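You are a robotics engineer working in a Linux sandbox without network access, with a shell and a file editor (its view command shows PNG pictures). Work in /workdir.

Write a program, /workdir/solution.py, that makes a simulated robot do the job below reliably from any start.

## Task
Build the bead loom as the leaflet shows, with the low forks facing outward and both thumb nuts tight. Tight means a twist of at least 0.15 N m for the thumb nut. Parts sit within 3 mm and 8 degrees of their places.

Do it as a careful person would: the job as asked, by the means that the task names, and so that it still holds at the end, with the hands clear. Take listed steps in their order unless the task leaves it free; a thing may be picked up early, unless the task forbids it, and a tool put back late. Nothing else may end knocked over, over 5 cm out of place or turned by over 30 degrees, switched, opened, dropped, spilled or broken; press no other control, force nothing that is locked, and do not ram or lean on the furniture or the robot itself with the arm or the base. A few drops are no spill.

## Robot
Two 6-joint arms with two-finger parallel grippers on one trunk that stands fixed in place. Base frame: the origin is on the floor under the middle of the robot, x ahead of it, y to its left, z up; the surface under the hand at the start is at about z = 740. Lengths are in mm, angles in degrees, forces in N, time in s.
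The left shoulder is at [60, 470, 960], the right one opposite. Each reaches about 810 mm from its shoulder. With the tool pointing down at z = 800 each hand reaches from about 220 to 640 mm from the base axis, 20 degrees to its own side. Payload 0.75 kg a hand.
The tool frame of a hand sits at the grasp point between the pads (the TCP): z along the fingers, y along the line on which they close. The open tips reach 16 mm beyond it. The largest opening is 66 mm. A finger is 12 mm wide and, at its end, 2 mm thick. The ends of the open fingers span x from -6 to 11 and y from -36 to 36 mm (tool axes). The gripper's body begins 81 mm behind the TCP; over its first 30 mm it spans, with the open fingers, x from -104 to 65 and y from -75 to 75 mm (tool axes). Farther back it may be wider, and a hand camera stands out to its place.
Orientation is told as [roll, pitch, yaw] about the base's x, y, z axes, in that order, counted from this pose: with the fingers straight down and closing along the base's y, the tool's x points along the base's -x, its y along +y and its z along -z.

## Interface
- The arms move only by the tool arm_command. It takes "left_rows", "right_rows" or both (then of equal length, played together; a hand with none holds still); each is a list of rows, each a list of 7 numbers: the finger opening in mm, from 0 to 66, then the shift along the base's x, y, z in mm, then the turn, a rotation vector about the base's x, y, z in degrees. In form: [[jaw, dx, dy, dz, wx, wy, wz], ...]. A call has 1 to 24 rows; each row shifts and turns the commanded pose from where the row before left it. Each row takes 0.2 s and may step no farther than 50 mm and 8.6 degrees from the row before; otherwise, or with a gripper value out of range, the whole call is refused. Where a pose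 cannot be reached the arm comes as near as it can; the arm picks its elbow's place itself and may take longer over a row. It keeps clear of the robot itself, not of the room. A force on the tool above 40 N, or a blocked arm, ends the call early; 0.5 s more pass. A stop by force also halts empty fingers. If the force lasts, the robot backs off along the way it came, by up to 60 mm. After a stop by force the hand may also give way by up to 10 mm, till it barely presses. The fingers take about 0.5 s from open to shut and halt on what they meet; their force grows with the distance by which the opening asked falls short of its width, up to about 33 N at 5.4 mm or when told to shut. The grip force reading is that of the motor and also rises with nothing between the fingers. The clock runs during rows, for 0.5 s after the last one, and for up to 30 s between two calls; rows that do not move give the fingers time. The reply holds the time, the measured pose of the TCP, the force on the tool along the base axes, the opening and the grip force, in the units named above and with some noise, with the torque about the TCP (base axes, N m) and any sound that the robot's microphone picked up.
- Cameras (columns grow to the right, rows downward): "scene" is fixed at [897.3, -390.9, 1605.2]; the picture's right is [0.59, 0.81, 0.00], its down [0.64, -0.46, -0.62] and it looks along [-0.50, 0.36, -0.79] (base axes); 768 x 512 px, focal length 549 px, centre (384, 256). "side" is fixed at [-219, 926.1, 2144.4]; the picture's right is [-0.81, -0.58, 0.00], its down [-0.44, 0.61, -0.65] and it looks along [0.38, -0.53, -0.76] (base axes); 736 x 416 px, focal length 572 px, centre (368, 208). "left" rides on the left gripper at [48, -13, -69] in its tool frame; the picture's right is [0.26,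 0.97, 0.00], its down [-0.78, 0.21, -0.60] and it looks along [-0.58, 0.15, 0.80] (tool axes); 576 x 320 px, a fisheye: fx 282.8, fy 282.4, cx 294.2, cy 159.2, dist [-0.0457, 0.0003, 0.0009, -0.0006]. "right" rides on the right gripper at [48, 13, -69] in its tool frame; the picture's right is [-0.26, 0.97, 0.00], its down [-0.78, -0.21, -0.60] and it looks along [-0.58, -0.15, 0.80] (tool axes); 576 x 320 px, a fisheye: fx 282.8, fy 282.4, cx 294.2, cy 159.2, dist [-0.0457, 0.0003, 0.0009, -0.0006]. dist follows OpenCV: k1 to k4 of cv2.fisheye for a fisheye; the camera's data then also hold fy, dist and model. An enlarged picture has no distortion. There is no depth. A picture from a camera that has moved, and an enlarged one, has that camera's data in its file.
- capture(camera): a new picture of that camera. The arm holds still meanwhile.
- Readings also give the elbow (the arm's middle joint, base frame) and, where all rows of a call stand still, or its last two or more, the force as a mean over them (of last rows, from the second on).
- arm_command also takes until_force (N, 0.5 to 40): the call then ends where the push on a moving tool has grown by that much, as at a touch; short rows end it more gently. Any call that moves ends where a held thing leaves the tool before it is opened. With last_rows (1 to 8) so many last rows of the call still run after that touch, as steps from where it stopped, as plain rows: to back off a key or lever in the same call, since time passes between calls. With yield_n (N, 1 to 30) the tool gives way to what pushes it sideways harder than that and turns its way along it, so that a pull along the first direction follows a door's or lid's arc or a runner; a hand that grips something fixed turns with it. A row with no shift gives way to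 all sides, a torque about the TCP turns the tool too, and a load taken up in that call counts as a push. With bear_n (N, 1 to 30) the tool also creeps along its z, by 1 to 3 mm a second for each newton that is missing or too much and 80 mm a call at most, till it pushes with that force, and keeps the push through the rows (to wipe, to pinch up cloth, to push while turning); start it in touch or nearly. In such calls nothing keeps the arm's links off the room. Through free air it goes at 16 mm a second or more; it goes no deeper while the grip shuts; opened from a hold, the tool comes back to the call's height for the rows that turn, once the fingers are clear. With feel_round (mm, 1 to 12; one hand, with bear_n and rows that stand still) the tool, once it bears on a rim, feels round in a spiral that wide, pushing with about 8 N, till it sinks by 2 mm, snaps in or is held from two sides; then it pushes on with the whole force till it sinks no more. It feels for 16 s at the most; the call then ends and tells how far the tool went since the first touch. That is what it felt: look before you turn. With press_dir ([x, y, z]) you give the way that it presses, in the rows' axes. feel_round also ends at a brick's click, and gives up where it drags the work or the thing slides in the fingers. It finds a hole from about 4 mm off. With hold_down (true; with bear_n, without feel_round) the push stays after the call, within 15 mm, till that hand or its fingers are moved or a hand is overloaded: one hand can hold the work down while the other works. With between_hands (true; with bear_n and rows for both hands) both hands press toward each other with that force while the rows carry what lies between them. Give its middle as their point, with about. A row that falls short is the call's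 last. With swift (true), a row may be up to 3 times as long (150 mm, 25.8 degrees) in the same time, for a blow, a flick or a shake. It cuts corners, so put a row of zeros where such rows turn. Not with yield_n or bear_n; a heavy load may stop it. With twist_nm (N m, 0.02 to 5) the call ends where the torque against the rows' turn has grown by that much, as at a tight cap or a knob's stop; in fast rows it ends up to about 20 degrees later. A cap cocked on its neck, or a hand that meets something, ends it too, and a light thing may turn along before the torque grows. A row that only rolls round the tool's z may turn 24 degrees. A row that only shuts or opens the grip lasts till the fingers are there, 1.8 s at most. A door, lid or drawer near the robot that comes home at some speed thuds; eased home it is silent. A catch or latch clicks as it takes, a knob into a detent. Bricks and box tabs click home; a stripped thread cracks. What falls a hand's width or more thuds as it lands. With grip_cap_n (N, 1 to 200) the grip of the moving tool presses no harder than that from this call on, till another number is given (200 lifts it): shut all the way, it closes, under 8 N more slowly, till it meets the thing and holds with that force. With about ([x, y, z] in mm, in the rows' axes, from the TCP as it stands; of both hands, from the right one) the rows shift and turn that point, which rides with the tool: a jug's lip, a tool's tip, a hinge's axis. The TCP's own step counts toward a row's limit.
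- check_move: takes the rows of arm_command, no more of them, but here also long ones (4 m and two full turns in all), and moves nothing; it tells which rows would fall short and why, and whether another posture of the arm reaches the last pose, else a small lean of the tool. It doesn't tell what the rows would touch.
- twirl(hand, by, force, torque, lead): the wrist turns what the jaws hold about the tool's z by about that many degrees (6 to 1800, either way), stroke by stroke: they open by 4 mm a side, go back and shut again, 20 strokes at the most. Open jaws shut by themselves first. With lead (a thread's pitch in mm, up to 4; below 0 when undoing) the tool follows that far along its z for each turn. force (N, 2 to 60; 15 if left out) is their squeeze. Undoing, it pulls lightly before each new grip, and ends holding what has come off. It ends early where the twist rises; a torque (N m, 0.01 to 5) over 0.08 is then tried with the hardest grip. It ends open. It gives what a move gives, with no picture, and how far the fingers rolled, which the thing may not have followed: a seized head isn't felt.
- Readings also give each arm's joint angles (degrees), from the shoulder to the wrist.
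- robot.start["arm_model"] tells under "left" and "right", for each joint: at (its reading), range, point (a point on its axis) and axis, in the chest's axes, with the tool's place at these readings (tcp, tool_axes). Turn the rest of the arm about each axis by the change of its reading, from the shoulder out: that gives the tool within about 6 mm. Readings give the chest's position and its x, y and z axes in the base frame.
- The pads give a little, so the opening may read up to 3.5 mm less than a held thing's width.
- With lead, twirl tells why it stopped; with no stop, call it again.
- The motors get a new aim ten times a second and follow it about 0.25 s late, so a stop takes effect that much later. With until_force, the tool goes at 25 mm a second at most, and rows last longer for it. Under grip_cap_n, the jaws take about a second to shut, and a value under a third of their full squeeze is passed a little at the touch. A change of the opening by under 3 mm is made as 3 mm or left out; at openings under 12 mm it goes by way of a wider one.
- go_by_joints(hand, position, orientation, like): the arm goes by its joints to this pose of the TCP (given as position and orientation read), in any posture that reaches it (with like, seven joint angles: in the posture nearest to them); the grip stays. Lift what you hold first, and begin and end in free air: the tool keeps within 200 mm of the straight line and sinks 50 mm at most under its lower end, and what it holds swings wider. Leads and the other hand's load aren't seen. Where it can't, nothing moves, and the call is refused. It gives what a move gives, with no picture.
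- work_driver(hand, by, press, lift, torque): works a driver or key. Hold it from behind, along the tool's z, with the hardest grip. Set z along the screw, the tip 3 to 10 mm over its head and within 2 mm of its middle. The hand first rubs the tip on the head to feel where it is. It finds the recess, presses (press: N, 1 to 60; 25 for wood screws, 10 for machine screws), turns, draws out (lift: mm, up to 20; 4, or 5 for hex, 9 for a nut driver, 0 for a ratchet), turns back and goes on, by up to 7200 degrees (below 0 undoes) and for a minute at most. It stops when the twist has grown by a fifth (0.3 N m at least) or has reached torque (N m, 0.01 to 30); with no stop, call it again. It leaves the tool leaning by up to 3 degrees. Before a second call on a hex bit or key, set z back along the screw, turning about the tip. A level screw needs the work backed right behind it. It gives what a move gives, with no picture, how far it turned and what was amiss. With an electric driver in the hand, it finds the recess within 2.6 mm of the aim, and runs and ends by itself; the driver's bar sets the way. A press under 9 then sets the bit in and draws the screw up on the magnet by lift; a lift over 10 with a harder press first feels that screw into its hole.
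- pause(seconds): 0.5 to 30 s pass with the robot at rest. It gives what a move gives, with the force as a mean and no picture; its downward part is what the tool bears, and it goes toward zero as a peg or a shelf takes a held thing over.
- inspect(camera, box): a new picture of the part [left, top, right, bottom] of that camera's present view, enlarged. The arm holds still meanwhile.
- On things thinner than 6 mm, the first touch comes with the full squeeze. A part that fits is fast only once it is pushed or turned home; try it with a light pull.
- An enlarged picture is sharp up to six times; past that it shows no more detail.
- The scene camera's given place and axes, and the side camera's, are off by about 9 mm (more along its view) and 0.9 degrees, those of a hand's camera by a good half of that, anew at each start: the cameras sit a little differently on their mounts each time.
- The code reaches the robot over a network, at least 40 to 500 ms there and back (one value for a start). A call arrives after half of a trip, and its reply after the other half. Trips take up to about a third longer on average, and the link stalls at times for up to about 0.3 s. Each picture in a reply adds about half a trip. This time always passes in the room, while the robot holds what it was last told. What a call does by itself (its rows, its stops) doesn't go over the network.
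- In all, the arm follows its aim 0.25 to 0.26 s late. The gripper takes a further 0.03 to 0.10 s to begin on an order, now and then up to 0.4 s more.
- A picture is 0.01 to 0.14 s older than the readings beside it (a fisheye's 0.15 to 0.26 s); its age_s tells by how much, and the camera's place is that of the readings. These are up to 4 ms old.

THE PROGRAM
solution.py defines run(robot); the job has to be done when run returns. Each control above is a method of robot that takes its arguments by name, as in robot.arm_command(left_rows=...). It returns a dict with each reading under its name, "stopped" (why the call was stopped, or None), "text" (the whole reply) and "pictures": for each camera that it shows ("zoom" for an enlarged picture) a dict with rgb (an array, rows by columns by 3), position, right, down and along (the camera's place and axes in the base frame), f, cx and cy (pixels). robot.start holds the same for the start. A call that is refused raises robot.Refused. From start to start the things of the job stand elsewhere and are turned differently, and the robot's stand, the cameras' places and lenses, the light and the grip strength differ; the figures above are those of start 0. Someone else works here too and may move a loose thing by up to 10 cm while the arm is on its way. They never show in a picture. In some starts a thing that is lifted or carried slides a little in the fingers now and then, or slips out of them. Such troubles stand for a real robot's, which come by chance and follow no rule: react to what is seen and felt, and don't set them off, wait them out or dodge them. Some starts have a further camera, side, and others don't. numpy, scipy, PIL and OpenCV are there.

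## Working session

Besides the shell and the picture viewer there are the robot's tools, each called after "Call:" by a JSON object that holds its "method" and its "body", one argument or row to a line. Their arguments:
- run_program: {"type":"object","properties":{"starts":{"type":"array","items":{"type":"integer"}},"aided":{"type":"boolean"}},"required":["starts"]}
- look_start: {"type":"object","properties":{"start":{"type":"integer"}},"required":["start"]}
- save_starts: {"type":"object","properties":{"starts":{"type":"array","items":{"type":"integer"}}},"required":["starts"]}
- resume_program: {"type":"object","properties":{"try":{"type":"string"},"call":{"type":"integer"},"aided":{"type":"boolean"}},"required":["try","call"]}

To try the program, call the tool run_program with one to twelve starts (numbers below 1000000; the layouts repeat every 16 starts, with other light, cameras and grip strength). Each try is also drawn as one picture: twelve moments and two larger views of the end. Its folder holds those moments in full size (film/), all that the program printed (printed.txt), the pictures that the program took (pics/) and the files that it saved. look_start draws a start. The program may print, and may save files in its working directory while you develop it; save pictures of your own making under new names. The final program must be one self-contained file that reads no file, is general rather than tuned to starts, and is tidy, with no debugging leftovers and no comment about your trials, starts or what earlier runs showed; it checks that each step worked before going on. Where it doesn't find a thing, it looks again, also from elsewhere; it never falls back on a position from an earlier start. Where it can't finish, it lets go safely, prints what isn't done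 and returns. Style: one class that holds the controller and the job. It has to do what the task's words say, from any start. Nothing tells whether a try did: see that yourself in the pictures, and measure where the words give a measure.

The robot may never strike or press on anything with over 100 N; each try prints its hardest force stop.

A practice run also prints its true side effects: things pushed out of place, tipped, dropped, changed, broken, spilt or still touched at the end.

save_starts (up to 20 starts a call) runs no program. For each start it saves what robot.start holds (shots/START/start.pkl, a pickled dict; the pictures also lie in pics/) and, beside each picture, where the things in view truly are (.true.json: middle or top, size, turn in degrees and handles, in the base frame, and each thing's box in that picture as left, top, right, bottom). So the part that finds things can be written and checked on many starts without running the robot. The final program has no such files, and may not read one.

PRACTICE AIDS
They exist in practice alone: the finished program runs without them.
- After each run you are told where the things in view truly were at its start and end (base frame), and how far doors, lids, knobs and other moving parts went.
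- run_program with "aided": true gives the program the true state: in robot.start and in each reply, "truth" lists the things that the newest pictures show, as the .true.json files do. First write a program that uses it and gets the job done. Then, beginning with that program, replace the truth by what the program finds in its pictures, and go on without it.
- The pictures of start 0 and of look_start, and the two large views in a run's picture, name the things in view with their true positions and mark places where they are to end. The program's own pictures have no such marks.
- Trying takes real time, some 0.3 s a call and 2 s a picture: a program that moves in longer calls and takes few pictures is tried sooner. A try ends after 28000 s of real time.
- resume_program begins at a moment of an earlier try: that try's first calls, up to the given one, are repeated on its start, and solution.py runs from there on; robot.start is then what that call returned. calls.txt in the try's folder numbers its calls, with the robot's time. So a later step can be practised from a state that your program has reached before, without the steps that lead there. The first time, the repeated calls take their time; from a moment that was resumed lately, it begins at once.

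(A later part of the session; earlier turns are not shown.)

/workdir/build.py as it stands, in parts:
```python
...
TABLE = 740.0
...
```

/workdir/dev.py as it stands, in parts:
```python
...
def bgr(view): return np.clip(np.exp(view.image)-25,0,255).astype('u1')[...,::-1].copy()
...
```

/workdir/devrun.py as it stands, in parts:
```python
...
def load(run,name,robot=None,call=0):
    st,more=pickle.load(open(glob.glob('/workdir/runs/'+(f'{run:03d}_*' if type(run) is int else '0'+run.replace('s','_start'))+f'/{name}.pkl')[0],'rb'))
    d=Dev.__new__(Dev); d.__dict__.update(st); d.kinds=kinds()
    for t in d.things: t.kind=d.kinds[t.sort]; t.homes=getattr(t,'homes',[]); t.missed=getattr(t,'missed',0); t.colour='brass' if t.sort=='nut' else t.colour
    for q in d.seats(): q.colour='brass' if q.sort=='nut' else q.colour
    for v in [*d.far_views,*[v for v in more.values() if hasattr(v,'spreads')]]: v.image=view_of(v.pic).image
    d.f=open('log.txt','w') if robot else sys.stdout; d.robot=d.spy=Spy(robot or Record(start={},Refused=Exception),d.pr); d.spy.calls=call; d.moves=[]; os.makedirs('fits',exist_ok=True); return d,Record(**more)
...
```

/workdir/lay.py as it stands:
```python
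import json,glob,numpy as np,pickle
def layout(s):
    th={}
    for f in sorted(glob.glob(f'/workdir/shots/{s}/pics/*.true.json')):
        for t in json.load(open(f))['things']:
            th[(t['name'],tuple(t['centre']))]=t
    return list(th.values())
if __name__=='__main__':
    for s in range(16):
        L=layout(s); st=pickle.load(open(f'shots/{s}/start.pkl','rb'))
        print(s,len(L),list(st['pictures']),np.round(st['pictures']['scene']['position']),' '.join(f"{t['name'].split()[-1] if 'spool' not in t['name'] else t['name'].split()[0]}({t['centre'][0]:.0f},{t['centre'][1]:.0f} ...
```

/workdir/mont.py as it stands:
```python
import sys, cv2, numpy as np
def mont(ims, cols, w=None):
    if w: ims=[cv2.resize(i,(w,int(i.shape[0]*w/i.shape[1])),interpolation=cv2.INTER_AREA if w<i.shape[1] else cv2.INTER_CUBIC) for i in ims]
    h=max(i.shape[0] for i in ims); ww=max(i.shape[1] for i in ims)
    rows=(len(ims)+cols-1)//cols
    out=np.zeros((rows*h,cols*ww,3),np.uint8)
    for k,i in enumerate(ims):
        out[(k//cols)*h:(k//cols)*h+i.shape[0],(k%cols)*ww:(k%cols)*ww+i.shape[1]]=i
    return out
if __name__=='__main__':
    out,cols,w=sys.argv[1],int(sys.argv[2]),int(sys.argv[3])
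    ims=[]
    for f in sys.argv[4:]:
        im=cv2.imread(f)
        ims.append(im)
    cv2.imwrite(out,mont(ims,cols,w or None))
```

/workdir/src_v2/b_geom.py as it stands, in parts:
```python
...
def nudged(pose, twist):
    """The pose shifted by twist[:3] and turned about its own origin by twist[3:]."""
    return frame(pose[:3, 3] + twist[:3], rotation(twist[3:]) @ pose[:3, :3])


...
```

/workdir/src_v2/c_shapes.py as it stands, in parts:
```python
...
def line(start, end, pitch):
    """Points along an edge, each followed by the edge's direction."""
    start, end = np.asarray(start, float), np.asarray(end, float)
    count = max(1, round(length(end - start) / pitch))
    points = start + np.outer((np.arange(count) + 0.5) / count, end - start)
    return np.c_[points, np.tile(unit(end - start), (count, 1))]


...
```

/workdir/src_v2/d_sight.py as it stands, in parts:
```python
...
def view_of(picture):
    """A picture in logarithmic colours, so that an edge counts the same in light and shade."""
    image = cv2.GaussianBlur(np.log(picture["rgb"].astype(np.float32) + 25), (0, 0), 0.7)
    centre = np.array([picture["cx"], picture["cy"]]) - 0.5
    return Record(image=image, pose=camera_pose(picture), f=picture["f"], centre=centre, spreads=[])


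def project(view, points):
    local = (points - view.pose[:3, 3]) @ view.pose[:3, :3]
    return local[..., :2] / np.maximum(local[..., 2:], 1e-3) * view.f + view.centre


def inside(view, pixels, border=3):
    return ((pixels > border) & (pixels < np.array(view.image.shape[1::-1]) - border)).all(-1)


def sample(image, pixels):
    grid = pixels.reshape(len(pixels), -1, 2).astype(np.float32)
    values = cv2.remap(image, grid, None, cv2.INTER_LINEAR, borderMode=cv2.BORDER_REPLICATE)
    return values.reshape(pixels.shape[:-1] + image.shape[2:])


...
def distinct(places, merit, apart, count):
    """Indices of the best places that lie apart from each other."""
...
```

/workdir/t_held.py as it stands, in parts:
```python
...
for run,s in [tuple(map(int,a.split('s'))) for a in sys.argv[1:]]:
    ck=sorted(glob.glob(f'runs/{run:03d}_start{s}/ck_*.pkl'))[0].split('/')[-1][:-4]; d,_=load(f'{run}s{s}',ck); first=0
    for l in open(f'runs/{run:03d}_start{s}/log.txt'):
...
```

Call:
{"method": "run_program", "body": {
  "starts": [40,41,42,43,44,45]
}}

```text
start 40: the program ran to its end; ended at 1863 s after 1368 calls; force stops 0; side effects: none; picture: runs/049_start40/film.png
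truly, at the start (base frame, mm): loom base middle [559.0, 45.0, 773.0], turned 96.0 degrees; loom upright middle [575.0, 408.0, 790.0], turned -94.0 degrees; loom upright middle [504.0, 413.0, 790.0], turned -94.0 degrees; loom upright middle [568.0, 312.0, 790.0], turned -94.0 degrees; loom upright middle [496.0, 318.0, 790.0], turned -94.0 degrees; warp roller middle [555.0, -183.0, 761.0], turned -86.0 degrees; spring bar middle [559.0, -233.0, 759.0], turned -86.0 degrees; warp roller middle [562.0, -283.0, 761.0], turned -86.0 degrees; spring bar middle [566.0, -333.0, 759.0], turned -86.0 degrees; teal thread spool middle [679.0, 341.0, 758.0], turned 28.0 degrees; red thread spool middle [456.0, -377.0, 758.0], turned 4.0 degrees; bead cup middle [383.0, -206.0, 754.0], turned 135.0 degrees; thumb nut middle [401.0, 121.0, 746.0], turned 99.0 degrees; thumb nut middle [383.0, -45.0, 746.0], turned 46.0 degrees; bar cradle middle [561.0, -259.0, 751.0], turned -86.0 degrees
truly, at the end (base frame, mm): loom base middle [365.0, 94.0, 772.0], turned 90.0 degrees; loom upright middle [385.0, 220.0, 792.0], turned 90.0 degrees; loom upright middle [285.0, 220.0, 790.0], turned 91.0 degrees; loom upright middle [285.0, -33.0, 790.0], turned -90.0 degrees; loom upright middle [385.0, -32.0, 792.0], turned -90.0 degrees; warp roller middle [336.0, 232.0, 789.0], turned 95.0 degrees; spring bar middle [335.0, 202.0, 825.0], turned -89.0 degrees; warp roller middle [336.0, -45.0, 789.0], turned -90.0 degrees; spring bar middle [336.0, -15.0, 825.0], turned -89.0 degrees; teal thread spool middle [428.0, 26.0, 778.0], turned -33.0 degrees; red thread spool middle [427.0, 92.0, 778.0], turned 7.0 degrees; bead cup middle [426.0, 159.0, 767.0], turned -180.0 degrees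; thumb nut middle [427.0, 92.0, 802.0], turned -115.0 degrees; thumb nut middle [427.0, 26.0, 802.0], turned 157.0 degrees; teal bracelet box middle [385.0, -880.0, 753.0], turned -88.0 degrees; white earring box middle [472.0, -768.0, 753.0], turned -94.0 degrees
Setback: the base is not seen where it should be.
Setback: the red spool has left the fingers.
Setback: the thumb nut has left the fingers.
Setback: the thumb nut has left the fingers.
Setback: the upright has left the fingers.
Setback: the warp roller has left the fingers.
Setback: the warp roller does not go in.
The loom is built.

start 41: the program ran to its end; ended at 2523 s after 1620 calls; force stops 0; side effects: none; picture: runs/049_start41/film.png
truly, at the start (base frame, mm): loom base middle [401.0, -8.0, 773.0], turned -92.0 degrees; loom upright middle [492.0, 377.0, 790.0], turned -91.0 degrees; loom upright middle [420.0, 378.0, 790.0], turned -91.0 degrees; loom upright middle [491.0, 281.0, 790.0], turned -91.0 degrees; loom upright middle [419.0, 282.0, 790.0], turned -91.0 degrees; warp roller middle [489.0, -250.0, 761.0], turned -108.0 degrees; spring bar middle [473.0, -298.0, 759.0], turned -108.0 degrees; warp roller middle [458.0, -345.0, 761.0], turned -108.0 degrees; spring bar middle [442.0, -393.0, 759.0], turned -108.0 degrees; teal thread spool middle [301.0, 212.0, 758.0], turned 159.0 degrees; red thread spool middle [556.0, -170.0, 758.0], turned -88.0 degrees; bead cup middle [274.0, -282.0, 754.0], turned -170.0 degrees; thumb nut middle [293.0, 324.0, 746.0], turned 46.0 degrees; thumb nut middle [267.0, -464.0, 746.0], turned -118.0 degrees; parts block middle [456.0, 334.0, 749.0], turned -91.0 degrees; bar cradle middle [465.0, -322.0, 751.0], turned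 -108.0 degrees
truly, at the end (base frame, mm): loom base middle [358.0, -31.0, 773.0], turned -83.0 degrees; loom upright middle [422.0, 104.0, 792.0], turned 97.0 degrees; loom upright middle [353.0, -158.0, 792.0], turned -83.0 degrees; loom upright middle [452.0, -146.0, 792.0], turned -83.0 degrees; loom upright middle [323.0, 92.0, 792.0], turned 97.0 degrees; warp roller middle [405.0, -164.0, 791.0], turned -83.0 degrees; spring bar middle [375.0, 81.0, 827.0], turned -83.0 degrees; warp roller middle [371.0, 112.0, 791.0], turned 97.0 degrees; spring bar middle [263.0, -343.0, 747.0], turned 49.0 degrees; teal thread spool middle [288.0, 30.0, 778.0], turned 135.0 degrees; red thread spool middle [296.0, -35.0, 778.0], turned -65.0 degrees; bead cup middle [306.0, -103.0, 767.0], turned -164.0 degrees; thumb nut middle [288.0, 30.0, 802.0], turned 135.0 degrees; thumb nut middle [296.0, -36.0, 802.0], turned 50.0 degrees; white earring box middle [322.0, -818.0, 753.0], turned -94.0 degrees; red ring box middle [325.0, -900.0, 758.0], turned -85.0 degrees
Setback: the upright has left the fingers.
Setback: the upright does not get to its place.
Setback: the warp roller has left the fingers.
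Setback: the warp roller does not get to its place.
Setback: the spring bar has left the fingers.
Setback: the grip on the spring bar missed.
Setback: the spring bar does not get to its place.
Setback: the spring bar does not get to its place.
Setback: the spring bar does not get to its place.
Setback: the spring bar does not get to its place.
Setback: the base is not seen where it should be.
Setback: the bar cradle has moved.
Setback: the spring bar is not seen where it should be.
Setback: the grip on the spring bar missed.
Not done: one spring bar is not in its place

start 42: the program ran to its end; ended at 2027 s after 1174 calls; force stops 0; side effects: none; picture: runs/049_start42/film.png
truly, at the start (base frame, mm): loom base middle [472.0, 45.0, 773.0], turned 79.0 degrees; loom upright middle [602.0, 377.0, 790.0], turned -107.0 degrees; loom upright middle [533.0, 399.0, 790.0], turned -107.0 degrees; loom upright middle [574.0, 286.0, 790.0], turned -107.0 degrees; loom upright middle [505.0, 307.0, 790.0], turned -107.0 degrees; warp roller middle [513.0, -189.0, 761.0], turned -109.0 degrees; spring bar middle [496.0, -236.0, 759.0], turned -109.0 degrees; warp roller middle [480.0, -283.0, 761.0], turned -109.0 degrees; spring bar middle [464.0, -331.0, 759.0], turned -109.0 degrees; teal thread spool middle [428.0, 432.0, 758.0], turned 148.0 degrees; red thread spool middle [652.0, -131.0, 758.0], turned -63.0 degrees; bead cup middle [315.0, -306.0, 754.0], turned -94.0 degrees; thumb nut middle [397.0, 342.0, 746.0], turned 60.0 degrees; thumb nut middle [303.0, -15.0, 746.0], turned 117.0 degrees; parts block middle [555.0, 346.0, 749.0], turned -107.0 degrees; bar cradle middle [488.0, -260.0, 751.0], turned -109.0 degrees
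truly, at the end (base frame, mm): loom base middle [392.0, 79.0, 773.0], turned 103.0 degrees; loom upright middle [382.0, 206.0, 792.0], turned 103.0 degrees; loom upright middle [343.0, -62.0, 792.0], turned -77.0 degrees; loom upright middle [347.0, 120.0, 766.0], turned -76.0 degrees; loom upright middle [441.0, -39.0, 792.0], turned -76.0 degrees; warp roller middle [513.0, -189.0, 761.0], turned -109.0 degrees; spring bar middle [496.0, -236.0, 759.0], turned -109.0 degrees; warp roller middle [480.0, -283.0, 761.0], turned -109.0 degrees; spring bar middle [464.0, -331.0, 759.0], turned -109.0 degrees; teal thread spool middle [468.0, 27.0, 778.0], turned 161.0 degrees; red thread spool middle [453.0, 91.0, 778.0], turned -18.0 degrees; bead cup middle [434.0, 157.0, 767.0], turned 47.0 degrees; thumb nut middle [468.0, 27.0, 802.0], turned 121.0 degrees; thumb nut middle [452.0, 91.0, 802.0], turned -68.0 degrees; white earring box middle [422.0, -768.0, 753.0], turned -94.0 degrees; teal bracelet box middle [335.0, -880.0, 753.0], turned -88.0 degrees
Setback: the thumb nut has left the fingers.
Setback: the grip on the thumb nut missed.
Setback: the thumb nut has left the fingers.
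Setback: the bead cup has left the fingers.
Setback: the upright has left the fingers.
Setback: the base is not seen where it should be.
Setback: the upright is not seen where it should be.
Setback: the grip on the upright missed.
Setback: the hand did not come to rest at its goal.
Setback: the hand did not come to rest at its goal.
Setback: the hand did not come to rest at its goal.
Setback: the hand did not come to rest at its goal.
Setback: the hand did not come to rest at its goal.
Setback: the hand did not come to rest at its goal.
Not done: one upright is not in its place; one upright is not in its place; one warp roller is not in its place; one warp roller is not in its place; one spring bar is not in its place; one spring bar is not in its place

start 43: the program ran to its end; ended at 1740 s after 989 calls; force stops 0; side effects: none; picture: runs/049_start43/film.png
truly, at the start (base frame, mm): loom base middle [462.0, -21.0, 773.0], turned -17.0 degrees; loom upright middle [592.0, 314.0, 790.0], turned -106.0 degrees; loom upright middle [523.0, 335.0, 790.0], turned -106.0 degrees; loom upright middle [564.0, 222.0, 790.0], turned -106.0 degrees; loom upright middle [495.0, 242.0, 790.0], turned -106.0 degrees; warp roller middle [588.0, -230.0, 761.0], turned -112.0 degrees; spring bar middle [569.0, -276.0, 759.0], turned -112.0 degrees; warp roller middle [550.0, -322.0, 761.0], turned -112.0 degrees; spring bar middle [531.0, -369.0, 759.0], turned -112.0 degrees; teal thread spool middle [369.0, 188.0, 758.0], turned -11.0 degrees; red thread spool middle [382.0, -419.0, 758.0], turned 14.0 degrees; bead cup middle [310.0, -329.0, 754.0], turned 4.0 degrees; thumb nut middle [325.0, 336.0, 746.0], turned -79.0 degrees; thumb nut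 middle [408.0, -318.0, 746.0], turned -79.0 degrees; parts block middle [545.0, 282.0, 749.0], turned -106.0 degrees
truly, at the end (base frame, mm): loom base middle [421.0, -40.0, 773.0], turned -9.0 degrees; loom upright middle [293.0, -39.0, 792.0], turned 171.0 degrees; loom upright middle [558.0, 19.0, 792.0], turned -10.0 degrees; loom upright middle [310.0, 60.0, 792.0], turned 170.0 degrees; loom upright middle [542.0, -80.0, 792.0], turned -9.0 degrees; warp roller middle [563.0, -32.0, 791.0], turned -10.0 degrees; spring bar middle [568.0, -277.0, 759.0], turned -112.0 degrees; warp roller middle [701.0, -63.0, 751.0], turned 175.0 degrees; spring bar middle [531.0, -370.0, 759.0], turned -112.0 degrees; teal thread spool middle [344.0, -89.0, 778.0], turned 157.0 degrees; red thread spool middle [409.0, -100.0, 778.0], turned 63.0 degrees; bead cup middle [477.0, -109.0, 767.0], turned 11.0 degrees; thumb nut middle [344.0, -90.0, 802.0], turned 29.0 degrees; thumb nut middle [409.0, -100.0, 802.0], turned 65.0 degrees; white earring box middle [422.0, -818.0, 753.0], turned -94.0 degrees; teal bracelet box middle [335.0, -930.0, 753.0], turned -88.0 degrees
Setback: the teal spool has left the fingers.
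Setback: the thumb nut has left the fingers.
Setback: the upright has left the fingers.
Setback: the warp roller has left the fingers.
Setback: the warp roller does not get to its place.
Setback: the warp roller does not get to its place.
Setback: the warp roller does not get to its place.
Setback: the warp roller does not get to its place.
Setback: the warp roller does not get to its place.
Setback: the warp roller does not get to its place.
Setback: the warp roller does not get to its place.
Setback: the warp roller does not get to its place.
Setback: the warp roller does not get to its place.
Setback: the warp roller does not get to its place.
Not done: one warp roller is not in its place; one spring bar is not in its place; one spring bar is not in its place

start 44: the program ran to its end; ended at 2197 s after 1469 calls; force stops 0; side effects: none; picture: runs/049_start44/film.png
truly, at the start (base frame, mm): loom base middle [459.0, -39.0, 773.0], turned 174.0 degrees; loom upright middle [603.0, 361.0, 790.0], turned -114.0 degrees; loom upright middle [538.0, 390.0, 790.0], turned -114.0 degrees; loom upright middle [564.0, 273.0, 790.0], turned -114.0 degrees; loom upright middle [499.0, 303.0, 790.0], turned -114.0 degrees; warp roller middle [566.0, -220.0, 761.0], turned -102.0 degrees; spring bar middle [555.0, -269.0, 759.0], turned -102.0 degrees; warp roller middle [545.0, -318.0, 761.0], turned -102.0 degrees; spring bar middle [534.0, -367.0, 759.0], turned -102.0 degrees; teal thread spool middle [356.0, 212.0, 758.0], turned 141.0 degrees; red thread spool middle [385.0, -224.0, 758.0], turned 121.0 degrees; bead cup middle [326.0, -347.0, 754.0], turned 159.0 degrees; thumb nut middle [619.0, 192.0, 746.0], turned -68.0 degrees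; thumb nut middle [365.0, -278.0, 746.0], turned -73.0 degrees; parts block middle [553.0, 335.0, 749.0], turned -114.0 degrees; bar cradle middle [550.0, -294.0, 751.0], turned -102.0 degrees
truly, at the end (base frame, mm): loom base middle [381.0, 154.0, 773.0], turned 106.0 degrees; loom upright middle [338.0, 11.0, 792.0], turned -74.0 degrees; loom upright middle [367.0, 281.0, 792.0], turned 106.0 degrees; loom upright middle [271.0, 254.0, 792.0], turned 106.0 degrees; loom upright middle [435.0, 38.0, 792.0], turned -74.0 degrees; warp roller middle [391.0, 13.0, 791.0], turned -75.0 degrees; spring bar middle [384.0, 42.0, 827.0], turned -75.0 degrees; warp roller middle [316.0, 280.0, 791.0], turned -74.0 degrees; spring bar middle [305.0, 72.0, 782.0], turned 144.0 degrees; teal thread spool middle [459.0, 105.0, 778.0], turned 148.0 degrees; red thread spool middle [441.0, 168.0, 778.0], turned -132.0 degrees; bead cup middle [422.0, 233.0, 767.0], turned -47.0 degrees; thumb nut middle [442.0, 169.0, 802.0], turned 49.0 degrees; thumb nut middle [459.0, 105.0, 802.0], turned 27.0 degrees; white earring box middle [422.0, -818.0, 753.0], turned -94.0 degrees; teal bracelet box middle [335.0, -930.0, 753.0], turned -88.0 degrees
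Setback: the base is not seen where it should be.
Setback: the bead cup has left the fingers.
Setback: the upright has left the fingers.
Setback: the warp roller has left the fingers.
Setback: the spring bar has left the fingers.
Setback: the grip on the spring bar missed.
Setback: the spring bar does not get to its place.
Setback: the spring bar does not get to its place.
Setback: the spring bar has left the fingers.
Setback: the hand did not come to rest at its goal.
Setback: the spring bar is not seen where it should be.
Setback: the spring bar is not seen where it should be.
Setback: the hand did not come to rest at its goal.
Setback: the spring bar is not seen where it should be.
Not done: one spring bar is not in its place

start 45: the program ran to its end; ended at 2019 s after 1196 calls; force stops 0; side effects: none; picture: runs/049_start45/film.png
truly, at the start (base frame, mm): loom base middle [476.0, 48.0, 773.0], turned -92.0 degrees; loom upright middle [607.0, 398.0, 790.0], turned -81.0 degrees; loom upright middle [536.0, 386.0, 790.0], turned -81.0 degrees; loom upright middle [622.0, 303.0, 790.0], turned -81.0 degrees; loom upright middle [551.0, 291.0, 790.0], turned -81.0 degrees; warp roller middle [513.0, -227.0, 761.0], turned -124.0 degrees; spring bar middle [485.0, -268.0, 759.0], turned -124.0 degrees; warp roller middle [457.0, -309.0, 761.0], turned -124.0 degrees; spring bar middle [429.0, -351.0, 759.0], turned -124.0 degrees; teal thread spool middle [336.0, -46.0, 758.0], turned -65.0 degrees; red thread spool middle [637.0, -65.0, 758.0], turned 32.0 degrees; bead cup middle [697.0, -306.0, 754.0], turned -109.0 degrees; thumb nut middle [310.0, 85.0, 746.0], turned 155.0 degrees; thumb nut middle [648.0, -178.0, 746.0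], turned 0.0 degrees; bar cradle middle [470.0, -289.0, 751.0], turned -124.0 degrees; parts block middle [578.0, 348.0, 749.0], turned -81.0 degrees
truly, at the end (base frame, mm): loom base middle [427.0, 76.0, 773.0], turned -113.0 degrees; loom upright middle [452.0, -71.0, 792.0], turned -113.0 degrees; loom upright middle [550.0, 160.0, 792.0], turned 67.0 degrees; loom upright middle [458.0, 199.0, 792.0], turned 67.0 degrees; loom upright middle [360.0, -32.0, 792.0], turned -113.0 degrees; warp roller middle [511.0, 192.0, 791.0], turned 67.0 degrees; spring bar middle [498.0, 164.0, 827.0], turned -113.0 degrees; warp roller middle [401.0, -63.0, 791.0], turned -113.0 degrees; spring bar middle [414.0, -37.0, 827.0], turned -113.0 degrees; teal thread spool middle [397.0, 163.0, 778.0], turned 154.0 degrees; red thread spool middle [371.0, 102.0, 778.0], turned 70.0 degrees; bead cup middle [346.0, 39.0, 767.0], turned -86.0 degrees; thumb nut middle [371.0, 102.0, 802.0], turned -88.0 degrees; thumb nut middle [397.0, 163.0, 802.0], turned 171.0 degrees; white earring box middle [422.0, -768.0, 753.0], turned -94.0 degrees; teal bracelet box middle [335.0, -880.0, 753.0], turned -88.0 degrees
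Setback: the thumb nut has left the fingers.
Setback: the upright has left the fingers.
Setback: the spring bar has left the fingers.
Setback: the spring bar does not get to its place.
The loom is built.
```

```bash
cd /workdir; for s in 40 44 42; do echo == $s; grep -n "DROP\|REPORT\|PULL\|pulled\|RAKE" runs/049_start$s/log.txt | cut -c1-110 | head -22; done; ls runs/049_start40/film
```

```text
== 40
123:[123] PULL right [-122.   80.   20.] [556.9  40.5  96.2] -> [455.5  75.7  61.6]
132:[168] REPORT Setback: the base is not seen where it should be.
136:[180] PULL left [122.  80.  20.] [450.7  70.4  56.6] -> [358.6  47.   90.4]
144:[223]   pulled [353.6  51.5  89.5]
162:[278] DROP red spool [482. -82. 833.] u 0.69
164:[281] REPORT Setback: the red spool has left the fingers.
234:[456] REPORT Setback: the thumb nut has left the fingers.
267:[585] DROP thumb nut [458. 291. 824.] u 0.34
268:[588] REPORT Setback: the thumb nut has left the fingers.
391:[897] DROP upright [562. 268. 869.] u 0.11
393:[900] REPORT Setback: the upright has left the fingers.
400:[906] PULL left [-122.   80.   20.] [347.6  65.7  83. ] -> [384.1  96.2  86.5]
406:[935]   pulled [365.6  90.3  90. ]
467:[1099] DROP warp roller [ 548. -171.  890.] u 0.05
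469:[1102] REPORT Setback: the warp roller has left the fingers.
517:[1201] REPORT Setback: the warp roller does not go in.
613:[1368] REPORT The loom is built.
== 44
115:[91] PULL right [122.  80.  20.] [457.7 -42.5 173.8] -> [367.9  48.8 137. ]
121:[121] REPORT Setback: the base is not seen where it should be.
127:[134] PULL right [122.  80.  20.] [453.1 -22.6 166.2] -> [375.5  51.6 137.1]
135:[175]   pulled [393.5  35.4 142.5]
136:[175] PULL left [122.  80.  20.] [393.5  35.4 142.5] -> [355.1 175.2 103.2]
145:[227]   pulled [356.6 171.6 104.1]
146:[227] PULL left [122. -20.  20.] [356.6 171.6 104.1] -> [369.4 136.5 100.8]
152:[254]   pulled [370.  141.  100.6]
344:[759] DROP bead cup [ 380. -250.  796.] u 0.26
345:[762] REPORT Setback: the bead cup has left the fingers.
384:[859] DROP upright [433.  49. 864.] u 0.97
385:[862] REPORT Setback: the upright has left the fingers.
457:[1036] DROP warp roller [425. -30. 886.] u 0.86
459:[1039] REPORT Setback: the warp roller has left the fingers.
513:[1172] DROP spring bar [ 531. -226.  840.] u 0.34
514:[1175] REPORT Setback: the spring bar has left the fingers.
556:[1268] REPORT Setback: the grip on the spring bar missed.
593:[1310] RAKE spring bar [617. 345. 746.]
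594:[1310] REPORT Setback: the spring bar does not get to its place.
625:[1340] RAKE spring bar [617. 345. 746.]
626:[1340] REPORT Setback: the spring bar does not get to its place.
657:[1382] REPORT Setback: the spring bar has left the fingers.
== 42
117:[92] PULL left [122.  80.  20.] [472.7  45.2  79.3] -> [364.7  80.5 104.2]
125:[132]   pulled [374.3  81.7 107.4]
126:[132] PULL left [122.  80.  20.] [374.3  81.7 107.4] -> [371.8 128.2  95.8]
133:[162]   pulled [372.9 124.1  96.1]
168:[262] DROP thumb nut [426.  65. 848.] u 0.86
169:[265] REPORT Setback: the thumb nut has left the fingers.
180:[290] REPORT Setback: the grip on the thumb nut missed.
225:[398] REPORT Setback: the thumb nut has left the fingers.
360:[764] DROP bead cup [430. 209. 847.] u 0.98
362:[767] REPORT Setback: the bead cup has left the fingers.
406:[869] DROP upright [498. 255. 822.] u 0.45
407:[872] REPORT Setback: the upright has left the fingers.
416:[882] PULL left [122. -20.  20.] [386.4 135.2 103. ] -> [390.1  15.4 104.7]
422:[911] REPORT Setback: the base is not seen where it should be.
450:[966] REPORT Setback: the upright is not seen where it should be.
498:[1031] REPORT Setback: the grip on the upright missed.
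551:[1113] REPORT Setback: the hand did not come to rest at its goal.
556:[1124] REPORT Setback: the hand did not come to rest at its goal.
561:[1135] REPORT Setback: the hand did not come to rest at its goal.
566:[1146] REPORT Setback: the hand did not come to rest at its goal.
571:[1159] REPORT Setback: the hand did not come to rest at its goal.
576:[1169] REPORT Setback: the hand did not come to rest at its goal.
00_0s.png
01_48s.png
02_129s.png
03_243s.png
04_339s.png
05_468s.png
06_645s.png
07_883s.png
08_1152s.png
09_1417s.png
10_1653s.png
11_1863s.png
```

View /workdir/runs/049_start40/film.png

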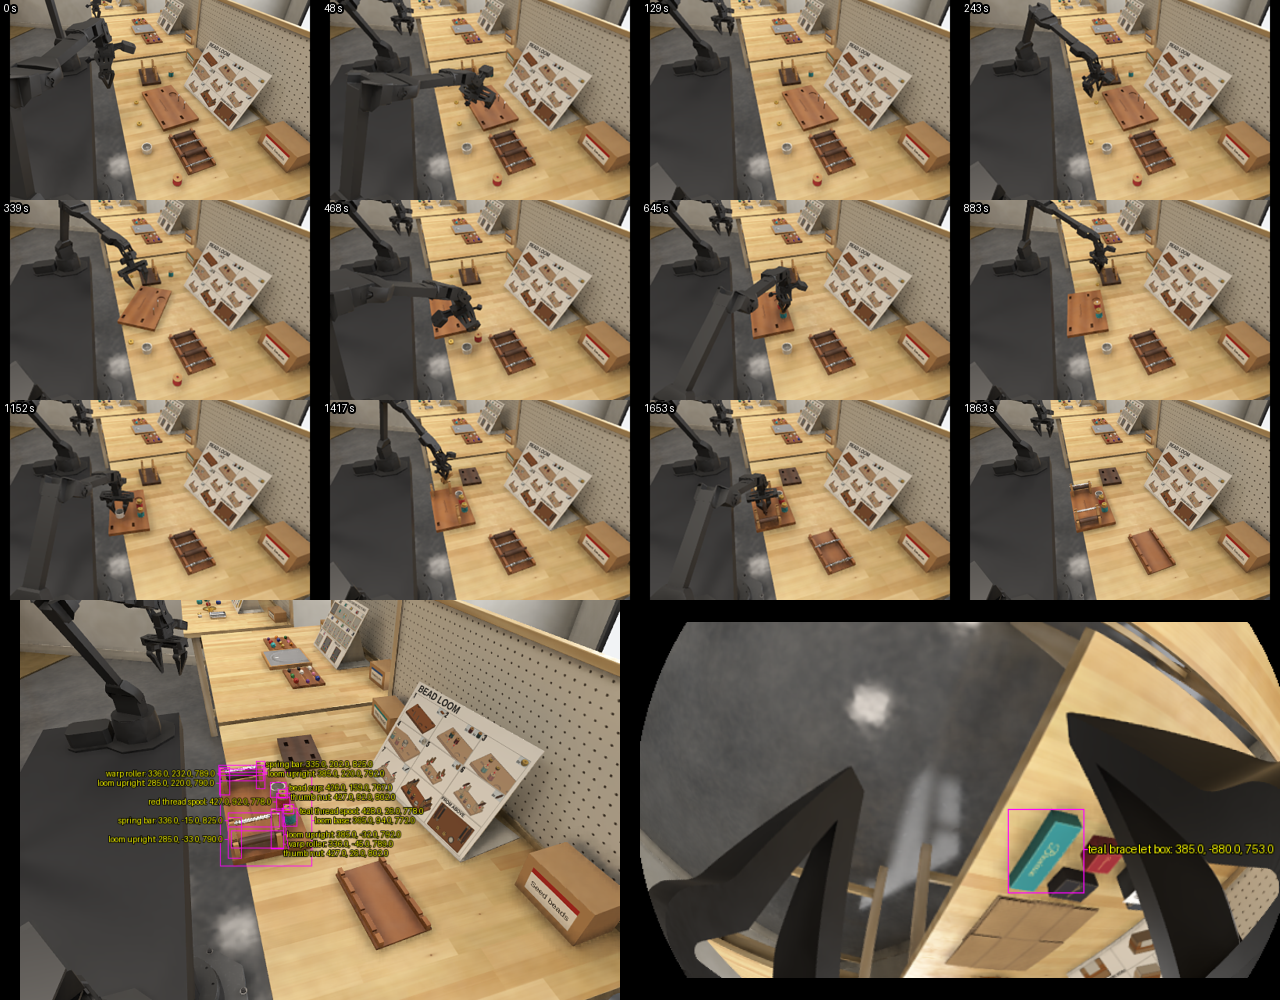

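```bash
cd /workdir; python3 - <<'E'
from dev import *
from lay import layout
ims=[]
for k in range(16):
    st=pickle.load(open(f'shots/{k}/start.pkl','rb')); p=st['pictures']['scene']; v=view_of(p)
    xs=np.arange(150,420,1.); ys=np.arange(-560,-330,10.); X,Y=np.meshgrid(xs,ys)
    c=sample(v.image,project(v,np.stack([X,Y,0*X+TABLE],-1))); y=np.median(c[...,0]-c[...,2],0)
    tr=layout(k); 
    print(k,'edge',xs[np.argmax(y[3:]-y[:-3])]+1.5,'nearest',sorted(round(t['centre'][0]) for t in tr if abs(t['centre'][1])<600)[:3],'base',[np.round(t['centre'][:2]) for t in tr if 'base' in t['name']])
E
python3 mont.py v/a.png 2 760 runs/049_start40/film/07_883s.png runs/049_start40/film/11_1863s.png
```

```text
0 edge 203.5 nearest [310, 341, 348] base [array([461.,  -3.])]
1 edge 187.5 nearest [276, 300, 303] base [array([465.,  56.])]
2 edge 247.5 nearest [420, 424, 436] base [array([ 483., -105.])]
3 edge 214.5 nearest [302, 325, 378] base [array([378., -14.])]
4 edge 339.5 nearest [403, 426, 452] base [array([479.,  24.])]
5 edge 239.5 nearest [295, 303, 305] base [array([514., -53.])]
6 edge 215.5 nearest [315, 317, 381] base [array([469., -35.])]
7 edge 284.5 nearest [346, 348, 395] base [array([561., -33.])]
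8 edge 261.5 nearest [383, 383, 401] base [array([559.,  45.])]
9 edge 193.5 nearest [266, 274, 293] base [array([401.,  -8.])]
10 edge 225.5 nearest [303, 315, 397] base [array([472.,  45.])]
11 edge 265.5 nearest [310, 325, 369] base [array([462., -21.])]
12 edge 216.5 nearest [326, 356, 365] base [array([459., -39.])]
13 edge 199.5 nearest [310, 336, 429] base [array([476.,  48.])]
14 edge 281.5 nearest [373, 391, 407] base [array([541.,  -8.])]
15 edge 200.5 nearest [273, 326, 328] base [array([438.,  86.])]
```

View /workdir/v/a.png

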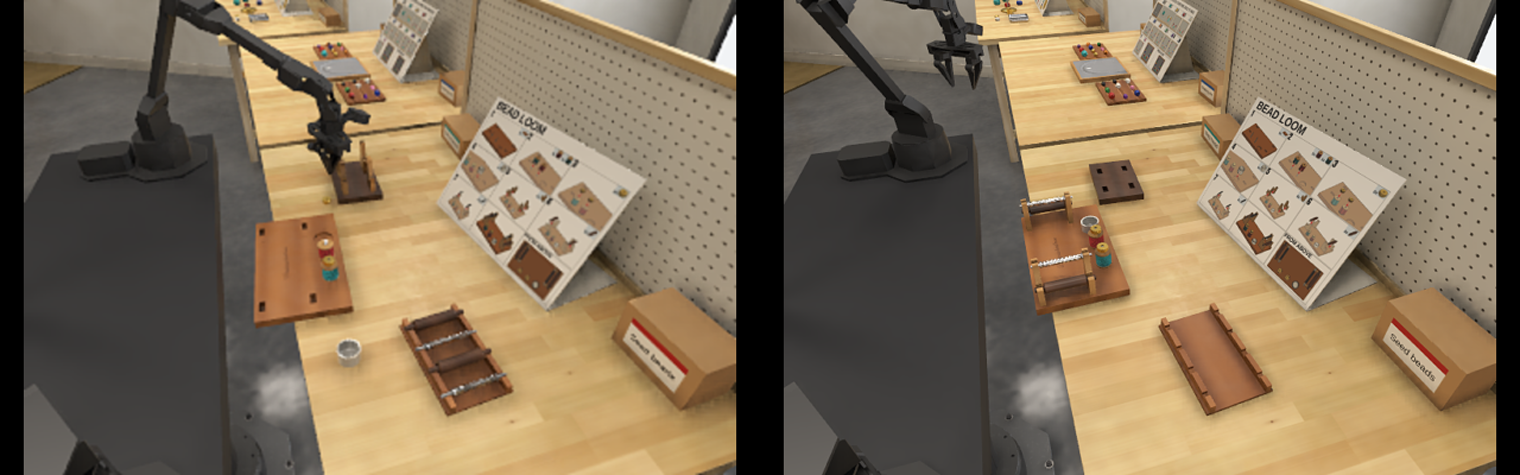

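```bash
cd /workdir; cat lay.py t_plan.py; python3 - <<'E'
import json,glob
for k in range(16):
    T={}
    for f in glob.glob(f'shots/{k}/pics/*.true.json'):
        d=json.load(open(f)); d=d if isinstance(d,list) else d.get('things',d)
        for t in d: T[t['name']]=t
    print(k,[(n,[round(x) for x in t.get('centre',t.get('top',[]))],t.get('yaw')) for n,t in T.items() if 'leaflet' in n or 'earring' in n or 'table' in n or 'bench' in n])
E
```

```text
import json,glob,numpy as np,pickle
def layout(s):
    th={}
    for f in sorted(glob.glob(f'/workdir/shots/{s}/pics/*.true.json')):
        for t in json.load(open(f))['things']:
            th[(t['name'],tuple(t['centre']))]=t
    return list(th.values())
if __name__=='__main__':
    for s in range(16):
        L=layout(s); st=pickle.load(open(f'shots/{s}/start.pkl','rb'))
        print(s,len(L),list(st['pictures']),np.round(st['pictures']['scene']['position']),' '.join(f"{t['name'].split()[-1] if 'spool' not in t['name'] else t['name'].split()[0]}({t['centre'][0]:.0f},{t['centre'][1]:.0f}"+(f",{t['yaw']:.0f})" if t['size'][0]>100 else ')') for t in L if t['name'] not in('loom upright','warp roller','spring bar')))
from dev import *
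from lay import layout
from devrun import Dev
import os
def fake(s):
    st=pickle.load(open(f'/workdir/shots/{s}/start.pkl','rb')); st['truth']=layout(s)
    os.chdir('/tmp'); d=Dev(Record(start=st,Refused=Exception)); d.from_truth(); os.chdir('/workdir'); return d
def simulate(d,out):
    def carry_out(m):
        d.put(m.thing,m.pose,np.eye(6),m.parent); out.append(f"{m.thing.sort[:3]}{'' if m.seat else '>B' if m.parent else '>T'}:{m.arm.name[0]}{m.grip.lean}{'e' if m.grip.width==56 else ''}({m.cost:.1f})")
    def pull(p):
        d.put(d.base,flat(*p.track[-1][:2],TABLE,p.track[-1][2]),np.eye(6)); out.append(f'PULL{p.arm.name[0]}{len(p.track)*10}>{p.track[-1].round().astype(int).tolist()}'); return True
    d.carry_out,d.pull,d.run_down=carry_out,pull,lambda nut:None
if __name__=='__main__':
  for s in map(int,sys.argv[1:]):
    d=fake(s); t=time.time(); out=[]; simulate(d,out); s0=d.stand().round()
    try: d.bring_base_near(); d.assemble()
    except Setback as e: out.append('FAIL '+str(e))
    print(s,s0,' '.join(out),f'{time.time()-t:.0f}s',flush=True)
0 []
1 []
2 []
3 []
4 []
5 []
6 []
7 []
8 []
9 []
10 []
11 []
12 []
13 []
14 []
15 []
```

```bash
cd /workdir; cat > t_edge.py <<'E'
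from devrun import *
seen={}
for f in sorted(glob.glob('runs/04[0-9]_*/rec_1[4-9].pkl')+glob.glob('runs/04[0-9]_*/rec_2[0-3].pkl')):
    st=int(f.split('start')[1].split('/')[0]); run=f[6:8]+f's{st}'
    if st in seen: continue
    d,m=load(run,f.split('/')[-1][:-4])
    if m.thing.sort!='cup': continue
    out=[]
    for cam in d.cameras:
        v=view_of(cam.picture); v.pose=nudged(v.pose,d.mean[cam.slot])
        xs=np.arange(120,400,2.); X,Y=np.meshgrid(xs,np.arange(-500,501,20.)); px=project(v,np.stack([X,Y,0*X+TABLE],-1)); c=sample(v.image,px)
        g=np.linalg.norm(c[:,4:]-c[:,:-4],axis=-1)*inside(v,px)[:,2:-2]; g=np.median(g,0); i=distinct(xs[2:-2,None],g,12,3)
        out.append(cam.name+' '+' '.join(f'{xs[j+2]:.0f}:{g[j]:.2f}' for j in i))
    seen[st]=out
for st in sorted(seen,key=lambda s:s%16): print(st%16,st,*seen[st],sep=' | ')
E
python3 t_edge.py
```

```text
0 | 16 | scene 200:0.85 184:0.22 364:0.11 | side 150:1.11 200:0.54 240:0.07
0 | 32 | scene 198:0.88 182:0.25 362:0.08 | side 150:1.13 200:0.55 240:0.06
1 | 17 | scene 200:0.72 172:0.36 236:0.05 | side 154:0.82 202:0.62 236:0.08
1 | 33 | scene 148:1.03 202:0.64 238:0.07 | side 238:1.31 394:0.06 376:0.06
2 | 18 | scene 252:1.15 166:0.35 134:0.14 | side 252:1.03 214:0.18 240:0.18
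2 | 34 | scene 250:0.94 182:0.07 226:0.07 | side 248:0.97 200:0.20 236:0.11
3 | 19 | scene 250:1.08 178:0.14 196:0.06 | side 148:0.73 250:0.70 238:0.09
4 | 20 | scene 298:1.00 174:0.32 286:0.19 | side 300:0.86 288:0.34 200:0.27
5 | 21 | scene 252:0.98 240:0.24 218:0.13 | side 252:0.88 176:0.34 164:0.10
5 | 37 | scene 252:0.89 186:0.15 240:0.05 | side 144:0.98 254:0.90 242:0.08
6 | 22 | scene 250:0.92 190:0.29 238:0.05 | side 148:1.17 250:1.08 238:0.07
7 | 23 | scene 302:1.16 186:0.17 290:0.05 | side 302:0.95 182:0.12 244:0.04
7 | 39 | scene 302:0.80 290:0.21 196:0.18 | side 300:0.83 190:0.30 288:0.07
8 | 24 | scene 168:0.71 302:0.44 148:0.31 | side 138:0.97 300:0.86 288:0.07
8 | 40 | scene 298:1.03 170:0.47 156:0.13 | side 298:0.87 286:0.22 198:0.14
9 | 25 | scene 178:0.41 166:0.36 190:0.16 | side 154:0.55 184:0.26 196:0.17
9 | 41 | scene 244:1.27 284:0.07 394:0.06 | side 204:1.24 386:0.07 374:0.05
10 | 26 | scene 252:0.89 180:0.44 394:0.05 | side 144:1.04 250:1.00 132:0.04
10 | 42 | scene 252:1.07 202:0.26 240:0.17 | side 252:0.95 156:0.76 176:0.05
11 | 27 | scene 246:0.97 180:0.37 228:0.08 | side 248:1.05 176:0.14 232:0.05
11 | 43 | scene 248:1.02 166:0.49 146:0.20 | side 250:0.87 176:0.26 238:0.14
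12 | 28 | scene 248:0.80 180:0.13 224:0.06 | side 246:1.00 148:0.85 258:0.04
12 | 44 | scene 250:0.71 180:0.12 192:0.06 | side 146:1.23 250:0.85 134:0.05
13 | 29 | scene 250:1.09 206:0.21 194:0.16 | side 140:0.92 252:0.91 240:0.08
13 | 45 | scene 248:1.03 204:0.24 236:0.20 | side 250:1.12 150:1.09 238:0.04
14 | 30 | scene 300:0.86 190:0.19 246:0.05 | side 302:0.70 194:0.09 288:0.05
15 | 31 | scene 202:1.06 190:0.25 236:0.05 | side 146:1.06 200:0.66 240:0.07
```

```bash
cd /workdir; python3 - <<'E'
from devrun import *
ims=[]
for run,n in (('49s41',0),('42s25',0),('45s33',0)):
    f=sorted(glob.glob('runs/0'+run.replace('s','_start')+'/ck_*.pkl'),key=lambda f:int(f.split('_')[-1][:-4]))[0]
    d,m=load(run,f.split('/')[-1][:-4])
    for cam in d.cameras:
        v=view_of(cam.picture); v.pose=nudged(v.pose,d.mean[cam.slot]); im=bgr(v); print(run,cam.name,d.mean[cam.slot])
        for x,c in ((200,(0,255,0)),(250,(255,0,0))):
            for u in project(v,line((x,-600,TABLE),(x,600,TABLE),40)[:,:3]): cv2.circle(im,tuple(u.astype(int).tolist()),2,c,-1)
        ims.append(im)
cv2.imwrite('v/a.png',mont([ims[i] for i in (0,2,4,1,3,5)],3,520))
E
```

```text
49s41 scene [ 6.27 -6.15 -1.7   0.73  0.14 -0.03]
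49s41 side [ 2.08  0.73  3.65  0.19  0.07 -0.54]
42s25 scene [  5.28   0.62 -17.34  -0.02   0.64  -0.37]
42s25 side [ 1.96 -7.16  0.62 -0.12 -0.42  0.39]
45s33 scene [ 4.12  4.79 13.77  0.97 -0.3  -0.1 ]
45s33 side [ 1.72  0.28  3.35 -0.02 -0.38  0.31]
```

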